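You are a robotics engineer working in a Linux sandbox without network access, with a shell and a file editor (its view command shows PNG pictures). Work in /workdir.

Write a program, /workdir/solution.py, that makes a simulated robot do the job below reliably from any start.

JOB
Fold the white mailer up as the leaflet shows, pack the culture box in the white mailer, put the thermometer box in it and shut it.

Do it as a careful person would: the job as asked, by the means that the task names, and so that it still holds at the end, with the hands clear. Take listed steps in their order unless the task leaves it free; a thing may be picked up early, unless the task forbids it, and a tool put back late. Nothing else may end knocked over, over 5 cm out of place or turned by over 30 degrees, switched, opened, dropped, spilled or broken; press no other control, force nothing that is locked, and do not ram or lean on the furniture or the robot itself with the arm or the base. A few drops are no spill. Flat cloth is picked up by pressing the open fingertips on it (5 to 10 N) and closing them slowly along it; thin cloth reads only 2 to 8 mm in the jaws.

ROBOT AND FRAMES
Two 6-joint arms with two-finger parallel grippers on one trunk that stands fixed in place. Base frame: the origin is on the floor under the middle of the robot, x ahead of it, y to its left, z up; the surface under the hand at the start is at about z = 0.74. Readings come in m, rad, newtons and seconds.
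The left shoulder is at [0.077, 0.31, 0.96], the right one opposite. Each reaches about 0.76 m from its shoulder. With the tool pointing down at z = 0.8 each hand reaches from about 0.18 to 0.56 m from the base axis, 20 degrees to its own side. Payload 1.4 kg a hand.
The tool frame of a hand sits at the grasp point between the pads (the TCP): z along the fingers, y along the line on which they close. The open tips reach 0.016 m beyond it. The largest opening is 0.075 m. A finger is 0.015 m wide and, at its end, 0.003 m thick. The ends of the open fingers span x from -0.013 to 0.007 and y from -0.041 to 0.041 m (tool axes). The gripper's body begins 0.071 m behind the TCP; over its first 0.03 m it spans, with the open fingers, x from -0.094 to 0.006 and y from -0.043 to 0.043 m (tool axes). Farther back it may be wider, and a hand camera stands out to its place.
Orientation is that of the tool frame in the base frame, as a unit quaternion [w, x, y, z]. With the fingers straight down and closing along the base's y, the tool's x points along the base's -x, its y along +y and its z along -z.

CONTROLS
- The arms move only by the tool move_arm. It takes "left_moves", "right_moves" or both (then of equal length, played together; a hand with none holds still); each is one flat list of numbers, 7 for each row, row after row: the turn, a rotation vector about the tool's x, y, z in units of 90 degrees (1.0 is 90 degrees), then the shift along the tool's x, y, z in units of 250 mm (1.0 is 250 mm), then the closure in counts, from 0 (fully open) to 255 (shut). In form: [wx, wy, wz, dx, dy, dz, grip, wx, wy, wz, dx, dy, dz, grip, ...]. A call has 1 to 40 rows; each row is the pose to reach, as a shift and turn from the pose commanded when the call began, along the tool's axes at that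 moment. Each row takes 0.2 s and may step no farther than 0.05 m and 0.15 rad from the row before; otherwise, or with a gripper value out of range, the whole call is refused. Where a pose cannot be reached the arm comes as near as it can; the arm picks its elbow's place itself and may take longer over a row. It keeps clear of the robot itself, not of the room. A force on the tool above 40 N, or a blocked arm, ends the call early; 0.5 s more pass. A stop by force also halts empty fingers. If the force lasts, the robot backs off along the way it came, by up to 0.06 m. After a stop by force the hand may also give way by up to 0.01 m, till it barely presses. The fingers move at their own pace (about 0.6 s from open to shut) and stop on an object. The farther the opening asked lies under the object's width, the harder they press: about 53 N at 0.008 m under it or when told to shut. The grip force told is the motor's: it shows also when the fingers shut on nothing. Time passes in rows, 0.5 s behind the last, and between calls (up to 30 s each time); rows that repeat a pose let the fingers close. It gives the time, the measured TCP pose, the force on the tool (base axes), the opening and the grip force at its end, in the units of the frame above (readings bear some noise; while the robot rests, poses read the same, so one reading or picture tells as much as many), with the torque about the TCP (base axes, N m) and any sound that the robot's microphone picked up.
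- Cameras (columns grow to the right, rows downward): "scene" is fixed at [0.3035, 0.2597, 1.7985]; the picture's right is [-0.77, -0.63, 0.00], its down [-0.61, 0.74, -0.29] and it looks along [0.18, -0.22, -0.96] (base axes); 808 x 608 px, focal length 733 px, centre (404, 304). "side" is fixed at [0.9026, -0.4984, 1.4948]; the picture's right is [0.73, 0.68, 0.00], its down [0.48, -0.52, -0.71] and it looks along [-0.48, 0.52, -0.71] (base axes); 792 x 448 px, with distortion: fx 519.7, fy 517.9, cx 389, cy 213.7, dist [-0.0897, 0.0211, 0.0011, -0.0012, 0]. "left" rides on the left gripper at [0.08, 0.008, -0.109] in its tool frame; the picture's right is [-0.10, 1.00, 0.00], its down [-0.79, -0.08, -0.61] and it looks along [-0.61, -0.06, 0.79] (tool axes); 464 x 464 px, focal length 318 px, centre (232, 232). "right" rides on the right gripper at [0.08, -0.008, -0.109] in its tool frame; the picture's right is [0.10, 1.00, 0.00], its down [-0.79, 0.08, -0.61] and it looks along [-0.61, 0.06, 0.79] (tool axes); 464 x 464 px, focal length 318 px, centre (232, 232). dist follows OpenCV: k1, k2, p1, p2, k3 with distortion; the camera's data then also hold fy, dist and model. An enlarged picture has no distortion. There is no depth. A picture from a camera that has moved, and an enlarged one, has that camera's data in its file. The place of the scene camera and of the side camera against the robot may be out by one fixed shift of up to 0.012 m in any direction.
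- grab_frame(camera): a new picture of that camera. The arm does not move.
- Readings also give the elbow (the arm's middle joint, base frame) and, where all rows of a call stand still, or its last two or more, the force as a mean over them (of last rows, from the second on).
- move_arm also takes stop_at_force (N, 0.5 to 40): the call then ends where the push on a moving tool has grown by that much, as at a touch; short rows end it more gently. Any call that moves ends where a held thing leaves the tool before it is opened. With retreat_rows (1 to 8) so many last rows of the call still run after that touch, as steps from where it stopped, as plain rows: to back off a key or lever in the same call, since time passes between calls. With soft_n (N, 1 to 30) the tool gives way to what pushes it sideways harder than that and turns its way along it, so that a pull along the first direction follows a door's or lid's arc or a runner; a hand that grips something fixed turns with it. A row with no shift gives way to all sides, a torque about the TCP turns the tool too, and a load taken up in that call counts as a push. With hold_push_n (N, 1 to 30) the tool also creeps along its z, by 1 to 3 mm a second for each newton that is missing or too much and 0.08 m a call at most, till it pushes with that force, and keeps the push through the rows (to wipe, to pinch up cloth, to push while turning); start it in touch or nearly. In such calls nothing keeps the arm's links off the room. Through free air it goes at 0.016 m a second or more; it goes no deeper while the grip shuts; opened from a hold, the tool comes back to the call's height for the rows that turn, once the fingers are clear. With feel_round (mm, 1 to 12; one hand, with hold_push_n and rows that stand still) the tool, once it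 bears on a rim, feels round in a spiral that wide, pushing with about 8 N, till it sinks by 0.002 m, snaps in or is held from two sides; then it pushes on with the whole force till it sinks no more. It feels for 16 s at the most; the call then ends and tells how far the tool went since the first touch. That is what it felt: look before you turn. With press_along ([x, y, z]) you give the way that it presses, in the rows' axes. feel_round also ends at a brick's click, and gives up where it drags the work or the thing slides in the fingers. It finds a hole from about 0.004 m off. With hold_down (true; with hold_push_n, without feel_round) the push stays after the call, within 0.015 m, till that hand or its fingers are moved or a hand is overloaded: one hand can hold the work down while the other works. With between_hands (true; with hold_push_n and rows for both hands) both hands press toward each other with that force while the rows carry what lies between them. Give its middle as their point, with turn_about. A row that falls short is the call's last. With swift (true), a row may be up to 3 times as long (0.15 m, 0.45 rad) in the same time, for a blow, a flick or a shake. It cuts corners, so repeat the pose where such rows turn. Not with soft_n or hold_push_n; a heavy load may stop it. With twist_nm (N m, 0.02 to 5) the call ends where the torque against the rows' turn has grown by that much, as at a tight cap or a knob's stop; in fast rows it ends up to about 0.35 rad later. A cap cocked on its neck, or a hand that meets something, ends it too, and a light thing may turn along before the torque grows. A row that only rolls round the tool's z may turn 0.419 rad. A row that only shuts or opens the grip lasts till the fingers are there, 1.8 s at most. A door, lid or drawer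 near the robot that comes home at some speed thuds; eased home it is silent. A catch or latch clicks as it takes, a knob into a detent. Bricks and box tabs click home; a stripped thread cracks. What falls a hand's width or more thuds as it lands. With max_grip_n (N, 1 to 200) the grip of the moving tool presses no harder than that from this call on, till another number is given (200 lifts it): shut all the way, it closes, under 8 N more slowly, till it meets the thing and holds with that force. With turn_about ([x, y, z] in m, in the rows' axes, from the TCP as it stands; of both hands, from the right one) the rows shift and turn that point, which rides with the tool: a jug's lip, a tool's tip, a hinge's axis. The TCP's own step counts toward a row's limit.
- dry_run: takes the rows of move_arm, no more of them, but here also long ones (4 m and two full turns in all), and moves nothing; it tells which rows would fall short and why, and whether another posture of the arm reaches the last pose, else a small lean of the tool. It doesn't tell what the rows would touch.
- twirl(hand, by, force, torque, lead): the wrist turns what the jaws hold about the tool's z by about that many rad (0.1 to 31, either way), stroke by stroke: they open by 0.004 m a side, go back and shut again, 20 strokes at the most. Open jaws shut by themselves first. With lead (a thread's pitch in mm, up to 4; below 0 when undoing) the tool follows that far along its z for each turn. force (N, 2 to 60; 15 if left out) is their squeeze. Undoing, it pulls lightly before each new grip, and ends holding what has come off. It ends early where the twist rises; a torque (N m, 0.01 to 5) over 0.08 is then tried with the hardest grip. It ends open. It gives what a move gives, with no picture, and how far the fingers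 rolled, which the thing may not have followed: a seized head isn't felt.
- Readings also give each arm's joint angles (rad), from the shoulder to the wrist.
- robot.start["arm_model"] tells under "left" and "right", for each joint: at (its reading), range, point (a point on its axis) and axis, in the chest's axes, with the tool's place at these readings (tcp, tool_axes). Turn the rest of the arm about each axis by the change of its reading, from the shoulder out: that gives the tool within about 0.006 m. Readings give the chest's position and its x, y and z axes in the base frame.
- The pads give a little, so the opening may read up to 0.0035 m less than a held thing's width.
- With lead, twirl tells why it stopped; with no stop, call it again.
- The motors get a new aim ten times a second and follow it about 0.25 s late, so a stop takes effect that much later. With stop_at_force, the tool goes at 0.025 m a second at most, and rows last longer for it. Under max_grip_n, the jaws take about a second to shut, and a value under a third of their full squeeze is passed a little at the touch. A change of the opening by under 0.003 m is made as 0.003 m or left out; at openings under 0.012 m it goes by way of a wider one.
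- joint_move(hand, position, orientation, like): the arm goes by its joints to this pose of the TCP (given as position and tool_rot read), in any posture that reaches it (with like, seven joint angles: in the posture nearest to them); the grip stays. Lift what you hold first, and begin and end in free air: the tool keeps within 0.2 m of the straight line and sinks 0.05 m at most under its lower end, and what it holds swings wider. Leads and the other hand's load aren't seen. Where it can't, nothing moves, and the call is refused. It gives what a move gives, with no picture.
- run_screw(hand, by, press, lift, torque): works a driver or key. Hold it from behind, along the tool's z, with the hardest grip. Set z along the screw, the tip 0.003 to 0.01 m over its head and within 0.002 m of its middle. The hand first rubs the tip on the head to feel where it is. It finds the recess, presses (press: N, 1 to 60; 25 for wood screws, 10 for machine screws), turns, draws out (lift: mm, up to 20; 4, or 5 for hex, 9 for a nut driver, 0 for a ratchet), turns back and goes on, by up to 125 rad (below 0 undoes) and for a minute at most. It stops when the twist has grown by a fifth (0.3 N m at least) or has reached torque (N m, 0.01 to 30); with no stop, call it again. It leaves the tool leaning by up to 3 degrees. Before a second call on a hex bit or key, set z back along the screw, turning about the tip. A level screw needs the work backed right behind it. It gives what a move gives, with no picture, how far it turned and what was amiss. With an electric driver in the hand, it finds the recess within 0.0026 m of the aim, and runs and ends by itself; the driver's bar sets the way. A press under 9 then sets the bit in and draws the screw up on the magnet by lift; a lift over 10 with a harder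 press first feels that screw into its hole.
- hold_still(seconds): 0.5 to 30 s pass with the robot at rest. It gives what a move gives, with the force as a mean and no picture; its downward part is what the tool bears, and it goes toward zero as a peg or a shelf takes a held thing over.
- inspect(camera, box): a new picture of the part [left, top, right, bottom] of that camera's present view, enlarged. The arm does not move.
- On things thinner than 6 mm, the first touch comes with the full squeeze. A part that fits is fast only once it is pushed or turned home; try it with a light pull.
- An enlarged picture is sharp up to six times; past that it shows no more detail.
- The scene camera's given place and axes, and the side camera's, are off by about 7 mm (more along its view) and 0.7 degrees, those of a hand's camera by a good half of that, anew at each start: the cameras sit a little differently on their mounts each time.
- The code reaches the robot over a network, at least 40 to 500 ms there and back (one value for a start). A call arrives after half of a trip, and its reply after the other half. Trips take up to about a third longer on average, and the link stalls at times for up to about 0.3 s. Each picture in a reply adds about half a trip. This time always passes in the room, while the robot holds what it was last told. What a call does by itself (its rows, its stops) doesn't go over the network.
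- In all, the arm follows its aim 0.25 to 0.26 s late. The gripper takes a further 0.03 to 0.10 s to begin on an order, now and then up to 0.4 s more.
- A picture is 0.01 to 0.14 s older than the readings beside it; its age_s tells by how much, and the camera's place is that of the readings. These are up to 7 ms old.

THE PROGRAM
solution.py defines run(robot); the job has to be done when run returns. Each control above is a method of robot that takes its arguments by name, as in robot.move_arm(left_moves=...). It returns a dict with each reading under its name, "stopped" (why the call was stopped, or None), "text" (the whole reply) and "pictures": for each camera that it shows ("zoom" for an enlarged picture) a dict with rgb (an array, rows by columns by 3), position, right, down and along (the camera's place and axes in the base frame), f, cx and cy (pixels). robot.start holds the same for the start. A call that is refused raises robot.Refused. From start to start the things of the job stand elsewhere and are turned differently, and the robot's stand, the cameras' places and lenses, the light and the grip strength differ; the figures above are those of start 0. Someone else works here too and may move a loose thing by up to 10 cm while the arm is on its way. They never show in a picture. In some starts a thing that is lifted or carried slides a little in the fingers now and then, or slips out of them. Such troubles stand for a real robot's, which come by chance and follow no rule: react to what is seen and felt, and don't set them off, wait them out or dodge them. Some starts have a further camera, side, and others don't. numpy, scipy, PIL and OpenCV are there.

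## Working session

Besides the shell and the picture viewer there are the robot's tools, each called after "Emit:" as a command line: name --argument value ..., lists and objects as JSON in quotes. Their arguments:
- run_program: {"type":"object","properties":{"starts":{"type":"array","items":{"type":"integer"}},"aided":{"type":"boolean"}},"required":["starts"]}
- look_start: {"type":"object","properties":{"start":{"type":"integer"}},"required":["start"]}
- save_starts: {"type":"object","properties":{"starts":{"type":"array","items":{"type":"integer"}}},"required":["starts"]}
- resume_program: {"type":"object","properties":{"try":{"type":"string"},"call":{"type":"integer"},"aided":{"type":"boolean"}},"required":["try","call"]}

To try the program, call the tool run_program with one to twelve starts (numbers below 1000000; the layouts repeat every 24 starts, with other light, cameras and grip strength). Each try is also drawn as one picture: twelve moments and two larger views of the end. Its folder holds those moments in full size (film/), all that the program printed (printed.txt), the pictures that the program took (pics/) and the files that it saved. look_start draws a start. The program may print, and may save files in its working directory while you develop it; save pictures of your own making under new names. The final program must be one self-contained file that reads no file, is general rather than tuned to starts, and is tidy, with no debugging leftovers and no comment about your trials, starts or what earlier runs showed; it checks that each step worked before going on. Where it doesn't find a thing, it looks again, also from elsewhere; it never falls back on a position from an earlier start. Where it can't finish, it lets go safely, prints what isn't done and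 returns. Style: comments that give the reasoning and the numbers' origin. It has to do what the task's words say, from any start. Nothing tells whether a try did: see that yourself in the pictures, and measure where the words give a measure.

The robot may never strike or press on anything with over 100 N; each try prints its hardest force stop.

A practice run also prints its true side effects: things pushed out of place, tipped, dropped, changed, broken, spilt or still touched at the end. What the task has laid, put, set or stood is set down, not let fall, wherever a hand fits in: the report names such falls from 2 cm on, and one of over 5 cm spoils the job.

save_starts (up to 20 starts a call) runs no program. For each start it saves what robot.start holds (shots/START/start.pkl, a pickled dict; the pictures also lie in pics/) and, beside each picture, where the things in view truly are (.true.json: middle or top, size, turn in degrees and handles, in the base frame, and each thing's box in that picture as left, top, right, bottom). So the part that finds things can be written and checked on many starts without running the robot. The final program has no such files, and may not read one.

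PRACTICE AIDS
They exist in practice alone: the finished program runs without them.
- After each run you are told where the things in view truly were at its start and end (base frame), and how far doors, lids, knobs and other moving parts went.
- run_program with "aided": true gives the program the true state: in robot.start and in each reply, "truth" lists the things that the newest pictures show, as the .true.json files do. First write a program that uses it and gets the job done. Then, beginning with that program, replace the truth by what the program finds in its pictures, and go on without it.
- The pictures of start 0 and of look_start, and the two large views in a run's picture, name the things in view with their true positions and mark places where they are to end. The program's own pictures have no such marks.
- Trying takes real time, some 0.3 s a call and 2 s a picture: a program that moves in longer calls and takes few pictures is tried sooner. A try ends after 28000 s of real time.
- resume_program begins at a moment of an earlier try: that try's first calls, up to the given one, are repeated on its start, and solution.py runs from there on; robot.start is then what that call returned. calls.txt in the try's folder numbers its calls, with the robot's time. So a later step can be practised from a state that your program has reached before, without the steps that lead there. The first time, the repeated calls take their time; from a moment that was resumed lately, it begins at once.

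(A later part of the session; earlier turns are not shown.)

```bash
cd /workdir && cat src/f_moves.py && cat mkdev.sh && wc -l src/*.py
```

```text
from e_survey import *


# ------------------------------------------------------ moves at the mailer
# Places are given in mm in the mailer's frame and for its right half (x > 0), which
# the right hand serves; with side = -1 they are mirrored for the left hand.
HAND_AT = {1: "right", -1: "left"}
SIDE_OF = {"right": 1, "left": -1}
PRESS = (0, 0, -20)
# How far a crease may be off its expected angle (rad): unbroken or latched, and once worked on.
FIRM, LOOSE = 0.01, 0.1
# The share of its fold that a crease keeps when it is let go.
SET = 0.56


def attitude(side, lean, bearing, roll):
    """Tool axes in the mailer's frame, from degrees. The hand leans towards its own side
    (bearing 0) or the front (90); its camera faces the front (roll 0) or the middle (90)."""
    lean, bearing, roll = np.radians([lean, bearing, roll])
    axis = [np.sin(bearing), side * np.cos(bearing), 0]
    return turn(axis, lean) @ turn(EZ, -side * roll) @ frame(-EZ, -EY)


def tipping(angle):
    """The floor's front raised about the back wall's crease."""
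    return about(FRONT_Y * EY, -EX, angle)


def levelled(base):
    """Where the floor comes to lie when it is pressed down."""
    base = base @ tipping(-np.arcsin(base[2, 1]))
    return pose(turn(EZ, np.arctan2(base[1, 0], base[0, 0])), [*base[:2, 3], TABLE])


def of(panel, side):
    """The name of a panel on one side."""
    return panel if panel in PANELS else (panel, side)


class Mover(Survey):
    """Keeps track of the mailer's place and creases, and moves the hands in its frame."""

    def __init__(self, robot):
        super().__init__(robot)
        self.angles = dict.fromkeys(CREASES, 0.0)
        self.give = dict.fromkeys(CREASES, FIRM)

    def degrees(self, crease, side=1):
        return np.degrees(self.angles[of(crease, side)])

    def expect(self, crease, side, degrees, give=LOOSE):
        self.angles[of(crease, side)], self.give[of(crease, side)] = np.radians(degrees), give

    def felt_home(self, crease, side=1):
        """Whether a crease is known by touch or sound to be folded."""
        return self.give[of(crease, side)] == FIRM and self.degrees(crease, side) > 45

    def panels(self):
        return np.array(list(panel_poses(self.base, self.angles).values()))

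    def pictures(self):
        """The mailer as the scene camera and both hands see it."""
        corners = np.concatenate(panel_corners(self.base, self.angles))
        return [self.scene_picture(corners, 25)] + [self.hand_picture(hand) for hand in HANDS]

    def look(self, *searches, guesses=(), tips=()):
        """Measure the mailer anew, with both hands clear of it. Each search is (crease, least,
        most degrees) for a crease that has been worked on, and each guess gives the degrees of
        several creases that might have come to rest so; the rest is followed up from where it was.
        tips are degrees by which a lid that lies on the table might have tipped the floor up."""
        for hand, arm in self.arms.items():
            if arm.jolted:
                self.take_over(hand)
        for crease in [search[0] for search in searches] + [crease for guess in guesses for crease in guess]:
            self.give[crease] = LOOSE
        # A wall that is up but not yet latched sags whenever it is jogged.
        sags = [(wall, self.degrees(wall) - 27, min(96, self.degrees(wall) + 12)) for wall in ("back", "front")
                if self.give[wall] == LOOSE and self.degrees(wall) > 40 and wall not in [s[0] for s in searches]]

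        def fitted():
            pics = self.pictures()
            starts = [self.angles] + [{**self.angles, **{c: np.radians(v) for c, v in g.items()}} for g in guesses]
            starts = [(self.base, start) for start in starts] + [
                (self.base @ tipping(a), {**self.angles, "back": a}) for a in np.radians(tips)]
            best = max((fit_shape(pics, *start, self.give, (20, 12, 6, 3, 3)) for start in starts), key=lambda fit: fit.score)
            for search in sags + list(searches):
                best = best.searched(self.give, *search)
            return best

        shape = fitted()
        if shape.share() < 0.65:
            self.base = find_mailer(self.scene_picture(), self.base, self.angles, 45)
            shape = max(shape, fitted(), key=lambda fit: fit.share())
        self.base = levelled(shape.base)
        need(shape.share() > 0.45, "the mailer does not look as it should")
        self.angles.update({crease: a for crease, a in shape.angles.items() if self.give[crease] == LOOSE})
        return shape

    def at(self, side, point, posture, gap=0, finger=0, push=(0, 0, 0)):
        """An aim with a fingertip at point. finger 0 is the middle between the tips, 1 the
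        finger that is nearer the mailer's middle at roll 0, and -1 the other."""
        mirror = np.array([side, 1, 1])
        r = attitude(side, *posture) if np.ndim(posture) == 1 else posture
        y = side * finger * 0.522 * gap / 1000
        tip = mirror * np.asarray(point, float) / 1000
        return Aim(self.base @ pose(r, tip - r @ [0, y, TIP_Z]), gap / 1000, self.base[:3, :3] @ (mirror * push), y)

    def tip_at(self, hand):
        """Where the fingertip that a hand works with is, in the mailer's frame (m)."""
        return apply(inv(self.base), self.arms[hand].tip())

    def arc(self, side, panel, creases, keys, finger=0):
        """Aims that keep a fingertip behind a panel while creases fold.

        Each key is (angle, place, posture, opening, push), with place and push as they would be
        in the flat blank; a push of one number is square to the panel.
        """
        keys = np.array([np.hstack([*key[1:4], key[4] * (1 if np.ndim(key[4]) else EZ), key[0]]) for key in keys], float)
        mirror, aims = np.array([side, 1, 1]), []
        for a, b in zip(keys, keys[1:]):
            n = int(np.abs(b - a)[10:].sum() / 8) + 1
            for k in (a + (b - a) * i / n for i in range(bool(aims), n + 1)):
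                angles = {**self.angles, **{of(crease, side): np.radians(v) for crease, v in zip(creases, k[10:])}}
                t = panel_poses(np.eye(4), angles)[of(panel, side)]
                aims.append(self.at(side, 1000 * mirror * apply(t, mirror * k[:3] / 1000), k[3:6], k[6], finger,
                                    mirror * (t[:3, :3] @ (mirror * k[7:10]))))
                aims[-1].angles, aims[-1].axes = angles, self.base[:3, :3] @ t[:3, :3]
        return aims

    def sweep(self, side, aims, most=6, backer=None, limit=0.028):
        """Push along an arc. The arm gives 5 mm for each newton, so after every few aims the
        push is corrected, by most newtons at most, for what the fingertip lags behind; while
        it lags by over 5 mm, the arc waits for it, and at limit (m) it is given up. A backer
        is a hand that holds the work and has to push back as hard."""
        hand, extra = HAND_AT[side], np.zeros(3)
        arm = self.arms[hand]
        holding = self.arms[backer].goal if backer else None
        for k in list(range(0, len(aims), 2)) + [len(aims) - 1]:
            part = aims[k:k + 2]
            axes = part[-1].axes
            for _ in range(3):
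                paths = {hand: through(arm.goal, [aim.pushing(aim.push + aim.axes @ extra) for aim in part])}
                if backer:
                    paths[backer] = [holding.pushing(holding.push - aim.push * [0.8, 0.8, 0]) for aim in paths[hand]]
                self.follow(**paths)
                self.trace(hand, axes)
                spent = np.linalg.norm(extra) > 0.95 * most
                extra += 0.6 * axes.T @ arm.shortfall()
                extra *= min(1, most / (np.linalg.norm(extra) + 1e-9))
                lag = axes[:, 2] @ arm.miss()
                if lag < 0.005 or spent:
                    break
                part = part[-1:]
            need(lag < limit, "the %s hand is held up" % hand)

    def ready(self, side):
        """Where a hand waits: beside the mailer, clear of all its flaps."""
        return self.at(side, (240, -45, 170), (45, 10, -10), 75)

    def travel(self, side, *aims):
        """Through free air by way of these aims."""
        hand, path = HAND_AT[side], []
        for aim in aims:
            path += self.swing(hand, aim, path[-1] if path else None)
        self.follow(0, **{hand: path})

    def backed(self, aim, by):
        """An aim drawn back along its fingers."""
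        return aim.shifted(-by / 1000 * aim.t[:3, 2])

    def hold(self, side, point, posture, height=80):
        """Press a flat panel to the table."""
        hand, aim = HAND_AT[side], self.at(side, point, posture)
        self.travel(side, self.aside(side, self.backed(aim, height)), self.backed(aim, height))
        self.go(hand, self.backed(aim, 12), step=0.02, rest=0)
        self.go(hand, aim, aim.pushing(PRESS), step=0.007)
        # A call is stopped at 40 N; short of that, the harder the better.
        self.go(hand, aim.pushing(PRESS - np.clip(32 - self.reply[hand + "_force"][2], -8, 15) * EZ))

    def leave(self, side, height=80):
        """Draw a hand back along its fingers and take it aside."""
        hand = HAND_AT[side]
        aim = self.arms[hand].goal.pushing(0)
        self.go(hand, aim, self.backed(aim, height), step=0.02, rest=0)
        self.travel(side, self.aside(side, self.arms[hand].goal), self.ready(side))

    def aside(self, side, aim):
        """An aim moved up and out of the mailer, where the hand can turn without meeting the lid."""
        x, y, z = 1000 * apply(inv(self.base), aim.tip())
        aim = aim.shifted(self.base[:3, :3] @ [side * max(0, 150 - side * x), 0, max(0, 110 - z)] / 1000)
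        while self.margin(side, aim) < min(0.08, self.margin(side, self.ready(side)) - 0.01):
            aim = aim.towards(self.ready(side), 0.15)
        return aim

    def margin(self, side, aim):
        return self.arms[HAND_AT[side]].motor_angles(aim.t)[1]

    def crack(self, side, point, outward, span, lean, roll, to=40):
        """Break a crease of the flat blank with one hand.

        Nothing fits under flat board. So one fingertip presses at point, just inside the
        crease, and the other closes on the flap's edge. The hand then rolls about the first
        tip, and the second pad lifts the edge by friction.
        """
        hand = HAND_AT[side]
        arm = self.arms[hand]
        outward = np.array([side * outward[0], outward[1], 0])
        upright = attitude(side, lean, 90 * abs(outward[0]), roll)
        finger = -side * np.sign(upright[:, 1] @ outward)

        def pinch(degrees, gap, squeeze=0, push=(0, 0, -22)):
            rolled = turn(np.cross(outward, EZ), np.radians(degrees)) @ upright
            aim = self.at(side, (*point, 3), rolled, gap, finger, push)
            aim.gap -= squeeze / 1000
            return aim

        # Rolled by -3.5 degrees, the outer tip is down on the table, 3 mm under the inner one.
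        start = pinch(-3.5, 75).pushing(0)
        self.travel(side, start.shifted(0.07 * EZ))
        self.arrive(hand, start.shifted(0.01 * EZ), step=0.02)
        self.go(hand, start, pinch(-3.5, 75, push=(0, 0, -8)), step=0.005)
        # The edge takes about 2.5 N to lift and the inner tip slips at 11 N (friction is 0.5).
        arm.grip_limit = 9
        gap = span / 1.044 - 1.5
        self.go(hand, pinch(-3.5, gap, push=(0, 0, -8)), rest=3)
        self.go(hand, pinch(-3.5, gap), pinch(-3.5, gap, 12), rest=2)
        gap = 1000 * arm.opening
        # The edge comes 3 mm nearer to the inner tip as it rises, and that tip slips into the crease.
        self.go(hand, pinch(-3.5, gap, 12), pinch(3, gap, 12), step=0.002, rest=0)
        self.go(hand, pinch(to, gap - 3, 17), step=0.008)
        self.rep(hand, "rolled")
        arm.grip_limit = 200
        self.go(hand, pinch(to, 75), pinch(to, 75).pushing(0), pinch(to / 2, 75).shifted(0.04 * EZ),
                start.shifted(0.08 * EZ), step=0.016, rest=0)
        self.travel(side, self.ready(side))
#!/bin/bash
# mkdev.sh                 -> whole chain ; mkdev.sh RUN CK [LAST] -> resume (CK = stage key or Lnn = after look nn)
if [ -z "$1" ] || [ "$1" = - ]; then body="stages(fresh(robot),None,'${2:-shut}')"
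elif [[ "$2" == L* ]]; then body="j=load(robot,'$1','$2'); stages(j,'>'+j.stage_key,'${3:-shut}')"
else body="stages(load(robot,'$1','$2'),'$2','${3:-shut}')"; fi
printf "import sys; sys.path.insert(0,'/workdir/src')\nfrom x import *\ndef run(robot):\n    $body\n" > /workdir/solution.py
   147 src/a_base.py
   133 src/b_model.py
   224 src/c_see.py
   154 src/c_shape.py
   153 src/c_things.py
    85 src/clear.py
   343 src/d_rig.py
    45 src/dev.py
    41 src/dev0.py
   161 src/e_survey.py
   235 src/f_moves.py
   258 src/g_fold.py
   121 src/h_lid.py
    96 src/i_plan.py
   255 src/j_pack.py
   106 src/k_push.py
    13 src/kin0.py
   153 src/l_job.py
   115 src/plan.py
    10 src/t_blank.py
    22 src/t_cal.py
    32 src/t_cal2.py
    57 src/t_fing.py
     9 src/t_fr.py
    17 src/t_fr2.py
    18 src/t_grip.py
    12 src/t_kin.py
    15 src/t_shape.py
     5 src/t_util.py
   155 src/x.py
  3190 total
```

```bash
cd /workdir && cat src/l_job.py && sed -n 1,45p bak/src_089/h_lid.py && cat src/d_rig.py
```

```text
from k_push import *


# ------------------------------------------------------------------ the job
class Job(Arranger):
    """The steps in their order; each is checked in pictures, and repeated if it has not worked."""

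    def __init__(self, robot):
        super().__init__(robot)
        self.shut = False

    def withdraw(self, hand):
        """Stop pushing, set down what the hand carries, open it, and draw it back from the work."""
        arm = self.arms[hand]
        self.resume(hand)
        while arm.carrying and arm.opening > 0.02 and arm.miss()[2] > -0.006 and arm.goal.tip()[2] > TABLE + 0.012:
            self.go(hand, arm.goal.shifted(-0.008 * EZ), rest=2)
        arm.carrying, arm.grip_limit = False, 200
        self.go(hand, Aim(arm.goal.t, min(OPEN, arm.opening + 0.02)))
        if self.degrees("front") < 10:
            self.go(hand, self.backed(arm.goal, 70 * (lowest(arm.goal.t) < TABLE + 0.05)), step=0.02, rest=0)
            self.park(hand)
        elif lowest(arm.goal.t) < TABLE + 0.14:
            self.leave(SIDE_OF[hand], 70)
        else:
            self.travel(SIDE_OF[hand], self.aside(SIDE_OF[hand], arm.goal), self.ready(SIDE_OF[hand]))

    def let_go(self):
        """After a mishap the hand that works goes first, and the one that holds the work down last."""
        for hand in sorted(HANDS, key=lambda hand: np.linalg.norm(self.arms[hand].goal.push)):
            for _ in range(3):
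                try:
                    self.withdraw(hand)
                    break
                except (Trouble, self.robot.Refused):
                    self.take_over(hand)

    def attempt(self, what, action):
        """Whether an action went through without a mishap."""
        try:
            action()
            return True
        except (Trouble, self.robot.Refused) as trouble:
            print("While %s: %s" % (what, trouble))
            self.let_go()
            return False

    def step(self, what, done, work, check, tries=3, enough=None):
        """Work and check till a step is done. If it never is, the job goes on only if that is enough."""
        for _ in range(tries):
            if done():
                return
            self.attempt(what, work)
            need(self.attempt(what, check) or self.attempt(what, check), "the outcome of %s cannot be seen" % what)
        need((enough or done)(), "%s did not come right in %d tries" % (what, tries))

    def put_aside(self, name, swept=()):
        self.step("moving the %s aside" % name, lambda: self.better_place(name, swept) is None,
                  lambda: self.move_box(name, self.better_place(name, swept)),
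                  lambda: (self.find_box(name, self.hand_for(name)), self.park(self.hand_for(name))), enough=lambda: True)

    def lay_out(self):
        self.map_table()
        swept = self.swept()
        for name in SIZES:
            self.put_aside(name, swept)
        self.push_into_place()

    def push_into_place(self):
        self.step("laying the blank out", self.laid_out, self.push_blank, self.find_blank, 16, lambda: self.laid_out(2))
        for side in HAND_AT:
            self.travel(side, self.ready(side))
        self.look()

    def fold(self, what, done, work, check, tries=3, enough=None):
        """A step at the mailer, which is first put back if it has been shoved or moved."""
        def placed_work():
            if self.degrees("front") < 45 and not self.laid_out(2):
                self.park(*HANDS)
                self.push_into_place()
            elif self.degrees("front") > 70 and self.degrees("lid") < 25 and not 5 < self.degrees("back") < 27:
                self.step("putting the mailer back", lambda: self.laid_out(1.2), self.drag_mailer, self.look, 2, lambda: True)
            work()

        self.step(what, done, placed_work, check, tries, enough)

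    def fold_walls(self):
        def ears(ear, wall):
            return [((ear, side), -60, 20) for side in HAND_AT if self.degrees(wall) > 45]

        self.fold("raising the front wall", lambda: self.degrees("front") > 79, self.raise_front,
                  lambda: self.look(("front", 0, 110), *ears("front ear", "front")), 4, lambda: self.degrees("front") > 70)
        self.fold("lifting the lid", lambda: self.degrees("back") > 27, self.lift_lid,
                  lambda: self.look(("back", 0, 60), (("wing", 1), 0, 60), tips=(0, 7, 14, 21)), 4)
        self.fold("raising the back wall", lambda: self.degrees("back") > 79, self.raise_back,
                  lambda: self.look(("back", 0, 110), ("lid", -20, 40), (("wing", 1), 0, 45), *ears("back ear", "back")),
                  4, lambda: self.degrees("back") > 70)
        self.goal = BEST_X

    def fold_in_ears(self):
        for side in HAND_AT:
            self.fold("folding the ears in", lambda: not self.loose_ears(side), lambda: self.fold_ears(side),
                      lambda: self.look((("front ear", side), -50, 110), (("back ear", side), -50, 110)))

    def fold_sides(self):
        for side in HAND_AT:
            self.fold("folding a side wall", lambda: self.latched(side), lambda: self.fold_side(side),
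                      lambda: self.look_at_side(side), 6)

    def pack_box(self, name):
        def work():
            self.put_aside(name)
            self.pack(name)

        self.fold("packing the " + name, lambda: name in self.packed, work, lambda: self.look_for(name), 5)

    def fold_flaps(self):
        self.fold("folding the tuck", lambda: self.felt_home("tuck"), self.fold_tuck, self.look)
        for side in HAND_AT:
            self.fold("folding a wing", lambda: self.degrees("wing", side) > 84, lambda: self.fold_wing(side),
                      lambda: self.look((("wing", side), 0, 120)))

    def look_at_lid(self):
        """A lid that has not caught springs back to about 55 degrees, with the tuck in plain view."""
        shape = self.look(("lid", 30, 92), guesses=[{"lid": 55, "tuck": tuck} for tuck in (55, 66, 97)])
        self.shut = self.degrees("lid") > 86 and min(self.seen_through(shape, lid) for lid in (58, 70, 80)) > 0.5
        if not self.shut and self.degrees("lid") > 86:
            self.expect("lid", 1, 55)
            self.expect("tuck", 1, 62)

    def close(self):
        self.fold("shutting the lid", lambda: self.shut, self.shut_lid, self.look_at_lid, 4)
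        self.park(*HANDS)

    def stages(self):
        return [("finding the blank", self.survey), ("laying the work out", self.lay_out),
                ("raising the front and back walls", self.fold_walls), ("folding the ears in", self.fold_in_ears),
                ("folding the side walls", self.fold_sides), ("packing the culture box", lambda: self.pack_box(CULTURE)),
                ("packing the thermometer box", lambda: self.pack_box(THERMOMETER)),
                ("folding the tuck and the wings", self.fold_flaps), ("shutting the lid", self.close)]


def run(robot):
    job = Job(robot)
    stages = job.stages()
    for k, (_, stage) in enumerate(stages):
        try:
            stage()
        except (Trouble, robot.Refused) as trouble:
            job.let_go()
            print("Stopped: %s. Not done: %s." % (trouble, ", ".join(name for name, _ in stages[k:])))
            return
    print("The mailer is folded, packed and shut.")
from g_fold import *


class Closer(Folder):
    """Steps 6 and 7 of the leaflet."""

    def fold_tuck(self):
        """The left hand clamps lid and back wall at their crease; the right one bends the tuck."""
        posture = (73, 0, -90)
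        around = self.at(-1, (77, 56, 101), posture, 44)
        self.travel(-1, self.backed(around, 90))
        self.arrive("left", around, step=0.016)
        self.go("left", self.at(-1, (77, 61.5, 101), posture), rest=3)
        need(0.0005 < self.arms["left"].opening < 0.012 or self.fake, "the left hand has missed the lid")
        self.base = self.base @ pose(None, (self.tip_at("left")[1] - FRONT_Y) * EY)
        self.expect("lid", 1, 0)
        rest = self.degrees("tuck")
        place, posture = (-12, 291, -4), (42, 0, -90)
        keys = [(rest - 22, place, (55, 6, -90), 0, 0), (rest, place, (55, 6, -90), 0, 1)] + onward(
            [(18, place, (54, 14, -90), 0, 5), (30, place, (52, 14, -90), 12, 5), (55, place, (46, 0, -90), 48, 5),
             (90, (-12, 288, -2), posture, 58, 5), (122, (-12, 284, -1), posture, 50, 5)], rest)
        aims = self.arc(1, "tuck", ["tuck"], keys, 1)
        self.travel(1, aims[0].shifted(self.base[:3, :3] @ (0.14, 0, 0.01)))
        self.go("right", aims[0], step=0.02, rest=0)
        self.sweep(1, aims, 4, "left")
        keys = [keys[-1], keys[-2][:4] + (1.5,), (55, (-12, 288, -8), (46, 0, -90), 50, 0)]
        self.follow(0, right=through(self.arms["right"].goal, self.arc(1, "tuck", ["tuck"], keys, 1), 0.016),
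                    left=[self.arms["left"].goal.pushing(0)])
        self.expect("tuck", 1, 66)
        self.leave(1, 20)
        self.go("left", around, rest=1)
        self.leave(-1, 90)

    def fold_wing(self, side):
        """One finger pushes a wing in; then the hand pinches it flat against the lid."""
        hand, posture = HAND_AT[side], (70, 0, -90)
        self.hold_front(-side)
        rest = self.degrees("wing", side)
        keys = [(rest - 22, (130, 164, -3), posture, 75, 0), (rest, (129, 164, -3), posture, 75, 1.5)] + onward(
            [(60, (127, 164, -2), posture, 75, 3.5), (100, (126, 164, -1), posture, 60, 4),
             (125, (123, 164, 0), posture, 34, 2), (150, (120, 164, 0), posture, 21, 0)], rest)
        aims = self.arc(side, "wing", ["wing"], keys, 1)
        self.travel(side, self.backed(aims[0], 50))
        self.go(hand, aims[0])
        self.sweep(side, aims, 2)
from c_things import *


# ------------------------------------------------- where the hands truly are
def gravity_torques(hand, q):
    """Rough torques of the arm's own weight; they only serve to scale its sag."""
    t, pts, axes = forward(hand, q)
    masses = np.array([0, 1.4, 1.0, 0.45, 0.4, 0.6])
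    centres = np.array([pts[0], (pts[1] + pts[2]) / 2, (pts[2] + pts[3]) / 2, (pts[3] + pts[4]) / 2, pts[5],
                        apply(t, [-0.044, 0, -0.09])])
    moments = np.cumsum((masses[:, None] * centres)[::-1], 0)[::-1] - np.cumsum(masses[::-1])[::-1, None] * pts
    return -9.81 * (moments[:, 1] * axes[:, 0] - moments[:, 0] * axes[:, 1])


def beam_gap(t):
    """The robot refuses commands that put the open hand this near the beam under its shoulders (from dry_run)."""
    x, y, z = apply(t, HAND_BODY).T
    return (x[(z < 0.88) & (np.abs(y) < 0.44)] - 0.161).min(initial=1.0)


class Arm:
    """The readings come from the motors. What lies between them and the true tool pose is
    fitted at each start: the joints' zero errors, sag and play, and the place of the arm's foot."""

    # zero errors (rad), sag (rad / N m), play (rad), foot (rad, m): typical values and their spread
    MEAN = np.r_[np.zeros(6), [0, 7e-4, 5e-4, 9e-3, 0.012, 0], [-0.0023, -0.0012, -5e-4, -9e-4, -0.0025, -0.0013],
                 [0, -0.015, 0, 0, 0, 0]]
    SIGMA = np.r_[[0.02, 0.015, 0.02, 0.05, 0.04, 0.03], [1e-6, 5e-4, 1e-3, 5e-3, 8e-3, 1e-6], np.full(6, 8e-4),
                  [0.006, 0.01, 0.015, 0.025, 0.025, 0.005]]
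    # How far a command has to lead each joint before friction lets it move (rad, and rad more for
    # each N m of its load), and how far it hangs under its command; all as read in free air.
    FRICTION = np.array([0.007, 0.01, 0.008, 0.02, 0.016, 0.0125])
    LOAD_FRICTION = np.array([0, 0.002, 0.002, 0.007, 0, 0])
    DROOP = np.array([0, 0.003, 0.002, 0.0015, 0, 0])
    # The joints' stiffness (N m / rad), from the forces read while pressing on the table.
    STIFFNESS = np.array([70, 75, 70, 12, 10, 8])

    def __init__(self, hand):
        self.hand = hand
        self.errors = self.MEAN.copy()
        self.mount = None
        self.friction, self.droop = self.FRICTION.copy(), self.DROOP.copy()
        self.q = None
        self.heading = np.zeros(6)
        self.command = None
        self.goal = None
        self.lags = []
        self.opening = OPEN
        self.grip_limit = 200
        self.sent = None
        self.carrying = self.jolted = False

    def foot(self, errors):
        shoulder = pose(None, LINES[self.hand][0][0])
        return shoulder @ twist(errors[18:]) @ inv(shoulder)

    def true_pose(self, q=None, heading=None, errors=None):
        q, heading = (self.q, self.heading) if q is None else (q, heading)
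        e = self.errors if errors is None else errors
        bent = q + e[:6] + e[6:12] * gravity_torques(self.hand, q) + e[12:18] * heading
        return self.foot(e) @ forward(self.hand, bent)[0]

    def motor_angles(self, t):
        """Motor angles that put the tool truly at t (play aside), and their margin to the limits."""
        e = self.errors
        q, margin = inverse(self.hand, inv(self.foot(e)) @ t)
        q = q - e[:6] - e[6:12] * gravity_torques(self.hand, q)
        return q, min(margin, (q - Q_MIN).min(), (Q_MAX - q).min())

    def nearest_angles(self, aim):
        """The same for an aim. One that lies at the edge of the reach is tilted about its fingertip, by up
        to 15 degrees: about the line between the fingertips, or any way if they are shut."""
        best = self.motor_angles(aim.t)
        for angle in np.radians(np.arange(1, 16)):
            if best[1] > 0.03:
                break
            axes = [way * aim.t[:3, k] for k in ((1, 0) if aim.gap < 0.001 and not self.carrying else (1,)) for way in (1, -1)]
            best = max([best] + [self.motor_angles(about(aim.tip(), axis, angle) @ aim.t) for axis in axes], key=lambda b: b[1])
        return best

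    def trunk_gap(self, t, q=None):
        """How far the open hand stays ahead of the trunk, which ends at x = 0.135, and of what the
        robot allows at these motor angles."""
        read = forward(self.hand, self.motor_angles(t)[0] if q is None else q)[0]
        return min(apply(inv(self.foot(self.errors)) @ t, HAND_BODY)[:, 0].min() - 0.135, beam_gap(read))

    def ease(self, t):
        """The margin to the joints' limits or, if that is less, to the trunk; 0.01 m counts as 0.1 rad."""
        q, margin = self.motor_angles(t)
        return min(margin, 10 * self.trunk_gap(t, q) - 0.05)

    def load_friction(self, q):
        return self.LOAD_FRICTION * np.abs(gravity_torques(self.hand, q))

    def tip(self):
        """Where the fingertip that the hand works with truly is."""
        return apply(self.true_pose(), [0, self.goal.y, TIP_Z])

    def miss(self):
        return self.goal.tip() - self.tip()

    def shortfall(self):
        """The further force that would bring the fingertip from where it is to where it should be."""
        t, pts, axes = forward(self.hand, self.q)
        levers = np.cross(axes, apply(t, [0, self.goal.y, TIP_Z]) - pts)
        return np.linalg.solve(levers.T @ (levers / self.STIFFNESS[:, None]), self.miss())

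    def calibrate(self, told_mount, fingers, views):
        """Fit the errors to camera poses that were measured on the blank."""
        def weight(information, floor):
            spread = np.linalg.inv(information + np.eye(6)) + np.diag(floor ** 2)
            return np.linalg.cholesky(np.linalg.inv(spread)).T

        # What the model leaves unexplained is about 2 mrad and 0.5 mm.
        weights = [weight(v[3], np.array([0.002] * 3 + [0.0005] * 3)) for v in views]
        finger_weight = weight(fingers[1], np.array([0.002] * 3 + [0.0005] * 3))

        def misses(x):
            errors, mount = self.MEAN + x[:24] * self.SIGMA, told_mount @ twist(x[24:] * MOUNT_SIGMA)
            out = [x, finger_weight @ (x[24:] * MOUNT_SIGMA - fingers[0])]
            for (q, heading, seen, _), w in zip(views, weights):
                d = inv(seen) @ self.true_pose(q, heading, errors) @ mount
                out.append(w @ np.r_[rotvec(d[:3, :3]), d[:3, 3]])
            return np.concatenate(out)

        fit = least_squares(misses, np.zeros(30), loss="soft_l1", f_scale=2.5, max_nfev=25)
        self.errors = self.MEAN + fit.x[:24] * self.SIGMA
        self.mount = told_mount @ twist(fit.x[24:] * MOUNT_SIGMA)
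        return np.sqrt(np.mean(fit.fun[36:] ** 2))


class Trouble(Exception):
    """A step went wrong; the text says how."""


def need(condition, otherwise):
    if not condition:
        raise Trouble(otherwise)


class Aim:
    """What a hand is to do at one moment: its true pose, its opening, and the force (base
    axes) with which it pushes at a fingertip, which lies at this y of the tool."""

    def __init__(self, t, gap, push=0, y=0.0):
        self.t, self.gap, self.push, self.y = t, gap, np.zeros(3) + push, y

    def tip(self):
        return apply(self.t, [0, self.y, TIP_Z])

    def towards(self, other, s):
        """Part of the way to another aim; the fingertip goes straight."""
        y = self.y + s * (other.y - self.y)
        r = blend(self.t, other.t, s)[:3, :3]
        tip = self.tip() + s * (other.tip() - self.tip())
        return Aim(pose(r, tip - r @ [0, y, TIP_Z]), self.gap + s * (other.gap - self.gap),
                   self.push + s * (other.push - self.push), y)

    def shifted(self, by):
        return Aim(pose(None, by) @ self.t, self.gap, y=self.y)

    def pushing(self, force):
        aim = copy.copy(self)
        aim.push = np.zeros(3) + force
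        return aim


def through(start, aims, step=0.012):
    """One aim for each row of 0.2 s: at most step (m), and 6 rad or 600 N for each metre of it."""
    path = []
    for b in aims:
        a = path[-1] if path else start
        d, turned = apart(a.t, b.t)
        n = int(max(d, turned / 6, np.linalg.norm(b.push - a.push) / 600, abs(b.gap - a.gap) / 2) / step) + 1
        path += [a.towards(b, (i + 1) / n) for i in range(n)]
    return path


class Rig:
    """Both arms, driven along true poses with their errors and friction allowed for."""

    def __init__(self, robot):
        self.robot = robot
        self.arms = {hand: Arm(hand) for hand in HANDS}
        self.reply = None
        self.clicks = 0
        self.note(robot.start)
        for hand, arm in self.arms.items():
            arm.mount = inv(self.read_pose(hand)) @ Picture(robot.start["pictures"][hand]).told

    def read_pose(self, hand):
        w, x, y, z = self.reply[hand + "_tool_rot"]
        return pose(Rotation.from_quat([x, y, z, w]).as_matrix(), self.reply[hand + "_position"])

    def note(self, reply):
        self.reply = reply
        self.clicks += sum(line.count("click") for line in reply["text"].splitlines() if line.startswith("heard"))
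        for hand, arm in self.arms.items():
            arm.q = np.array(reply[hand + "_joint angles"])[[0, 1, 3, 4, 5, 6]]
            arm.opening = reply[hand + "_gripper_width"]
        return reply

    def take_over(self, hand):
        """Rows count from the last command, which no reading tells: give one that is known."""
        arm = self.arms[hand]
        t = forward(hand, arm.q)[0]
        x, y, z, w = Rotation.from_matrix(t[:3, :3]).as_quat()
        try:
            self.note(self.robot.joint_move(hand=hand, position=t[:3, 3].tolist(), orientation=[w, x, y, z],
                                            like=np.insert(arm.q, 2, 0).tolist()))
            arm.jolted = False
        except self.robot.Refused:
            # Close to the trunk this is refused; the reading has to do till the hand is in the open.
            arm.jolted = True
        arm.command = t
        self.resume(hand)

    def resume(self, hand):
        """Go on from where a hand truly is."""
        arm = self.arms[hand]
        arm.goal = Aim(arm.true_pose(), arm.goal.gap if arm.goal else OPEN)

    def commands(self, arm, path):
        """Joint commands for a path. The joints are springs with friction: each is led by its
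        friction the way it moves, and by the twist that gives the wanted force."""
        mark, out = arm.nearest_angles(arm.goal)[0], []
        for aim in path:
            q, margin = arm.nearest_angles(aim)
            need(margin > -0.03, "the %s hand cannot reach %s" % (arm.hand, np.round(aim.tip(), 3)))
            # A joint turns round only once the path has gone back by more than the readings' grain.
            moved = np.abs(q - mark) > np.where((q - mark) * arm.heading > 0, 0, 0.002)
            arm.heading = np.where(moved, np.sign(q - mark), arm.heading)
            mark = np.where(moved, q, mark)
            lead = arm.heading * (arm.friction + arm.load_friction(q) - arm.errors[12:18]) - arm.droop
            t, pts, axes = forward(arm.hand, q)
            lead += np.cross(axes, apply(t, [0, aim.y, TIP_Z]) - pts) @ aim.push / arm.STIFFNESS
            # A hard push puts the command well behind the hand, at times too near the trunk.
            t = forward(arm.hand, q + lead)[0]
            q = inverse(arm.hand, pose(None, -beam_gap(t) * EX) @ t)[0] if beam_gap(t) < 0 else q + lead
            out.append(np.r_[np.clip(q, Q_MIN + 0.002, Q_MAX - 0.002), aim.gap])
        arm.goal = path[-1]
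        return out

    def follow(self, rest=1, **paths):
        """Move the named hands along their paths, together; rest more rows let them settle."""
        wanted = [self.commands(self.arms[hand], path) for hand, path in paths.items()]
        steps = [np.array([qs[min(k, len(qs) - 1)] for qs in wanted]) for k in range(max(map(len, wanted)) + rest)]
        hands = list(paths)
        for _ in range(len(steps) // 10 + 8):
            hands, steps = self.play(hands, steps)
            if not steps:
                return
        raise Trouble("the move keeps being stopped")

    def play(self, hands, steps):
        """One call of move_arm for the first of these joint commands; returns the hands and commands still to do."""
        arms = [self.arms[hand] for hand in hands]
        last = np.array([np.r_[inverse(arm.hand, arm.command)[0], q[6]] for arm, q in zip(arms, steps[0])])
        rows = []
        for step in steps:
            # Rows are put in where a step would pass the robot's limits of 0.05 m and 0.15 rad.
            gaps = [apart(forward(hand, a)[0], forward(hand, b)[0]) for hand, a, b in zip(hands, last, step)]
            n = max(max(int(d / 0.046), int(a / 0.14)) for d, a in gaps) + 1
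            rows += [last + (step - last) * (i + 1) / n for i in range(n)]
            last = step
        moves = {}
        for k, arm in enumerate(arms):
            numbers = []
            for row in rows[:40]:
                d = inv(arm.command) @ forward(arm.hand, row[k])[0]
                closure = round(255 * np.clip(1 - row[k, 6] / OPEN, 0, 1))
                numbers += [*(rotvec(d[:3, :3]) / (np.pi / 2)), *(d[:3, 3] / 0.25), closure]
            moves[arm.hand + "_moves"] = [float(v) for v in numbers]
        reply = self.note(self.robot.move_arm(**moves, max_grip_n=min(arm.grip_limit for arm in arms)))
        for arm, sent in zip(arms, rows[:40][-1]):
            arm.command, arm.sent = forward(arm.hand, sent)[0], sent
        trouble = reply["stopped"] or next((key for key in reply if "out of reach" in key), None)
        if not trouble:
            return hands, rows[40:]
        if "now the measured one" not in trouble:
            for hand in hands:
                self.take_over(hand)
            raise Trouble(trouble)
        # A stop leaves both hands with commands that are known only roughly.
        for hand, arm in self.arms.items():
            arm.command, arm.jolted = self.read_pose(hand), True
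        row = re.search(r"row (\d+)", trouble)
        if "held thing" in trouble and row and not any(arm.carrying for arm in arms):
            # A flap that slides off a pad counts as a lost load, which it is not. The stop has
            # also eased the hand that holds the work down, so that one joins in from here on.
            holders = [hand for hand, arm in self.arms.items() if hand not in hands and arm.goal.push.any()]
            k = int(row.group(1)) - 1
            return hands + holders, [np.vstack([row, *(self.arms[hand].sent for hand in holders)]) for row in rows[k:k + 1] + rows[k:]]
        for hand in HANDS:
            self.resume(hand)
        raise Trouble(trouble)

    def go(self, hand, *aims, step=0.012, rest=1):
        self.follow(rest, **{hand: through(self.arms[hand].goal, aims, step)})

    def arrive(self, hand, *aims, step=0.012, within=0.0025):
        """Go through free air, and once or twice more if the fingertip ends too far off."""
        self.go(hand, *aims, step=step, rest=2)
        for _ in range(2):
            if np.linalg.norm(self.arms[hand].miss()) > within:
                self.resume(hand)
                self.go(hand, aims[-1], rest=2)

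    def swing(self, hand, target, start=None, step=0.035):
        """A path to an aim that is straight in the joints, for long ways through free air."""
        arm = self.arms[hand]
        start = start or arm.goal
        a, b = arm.nearest_angles(start)[0], arm.nearest_angles(target)[0]
        n = max(int(np.abs(b - a).max() / (3 * step)), int(apart(start.t, target.t)[0] / step)) + 1
        return [Aim(arm.true_pose(a + (b - a) * (i + 1) / n, 0), target.gap) for i in range(n - 1)] + [target]

    def learn_friction(self, hand):
        """After a move through free air, each joint trails its command by its friction and droop."""
        arm = self.arms[hand]
        arm.lags.append((arm.heading, inverse(hand, arm.command)[0] - arm.q - arm.heading * arm.load_friction(arm.q)))
        headings, lags = (np.array(v) for v in zip(*arm.lags))
        for i in range(6):
            rows = np.r_[np.c_[headings[:, i], -np.ones(len(lags))], np.eye(2)]
            arm.friction[i], arm.droop[i] = np.linalg.pinv(rows) @ np.r_[lags[:, i], arm.FRICTION[i], arm.DROOP[i]]

    def hand_picture(self, hand):
        arm = self.arms[hand]
        pic = Picture(self.robot.grab_frame(camera=hand)["pictures"][hand])
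        pic.pose = arm.true_pose() @ arm.mount
        pic.hide([apply(arm.true_pose(), p) for p in hand_parts(arm.opening)[:9]] + self.body(OTHER[hand]), 6)
        return pic

    def body(self, hand):
        """Convex pieces that cover a hand and its arm."""
        arm = self.arms[hand]
        t = arm.true_pose()
        _, pts, axes = forward(hand, arm.q)
        # The fifth joint's motor stands out ahead of the wrist.
        pts[5] += 0.07 * SIDE[hand] * axes[4]
        pts = apply(arm.foot(arm.errors), pts)
        ball = 0.05 * np.concatenate([np.eye(3), -np.eye(3), box_corners(*[(-0.577, 0.577)] * 3)])
        links = [np.concatenate([pts[i] + ball, pts[j] + ball]) for i, j in ((1, 2), (2, 3), (3, 5), (4, 5))]
        return [apply(t, p) for p in hand_parts(arm.opening)] + links
```

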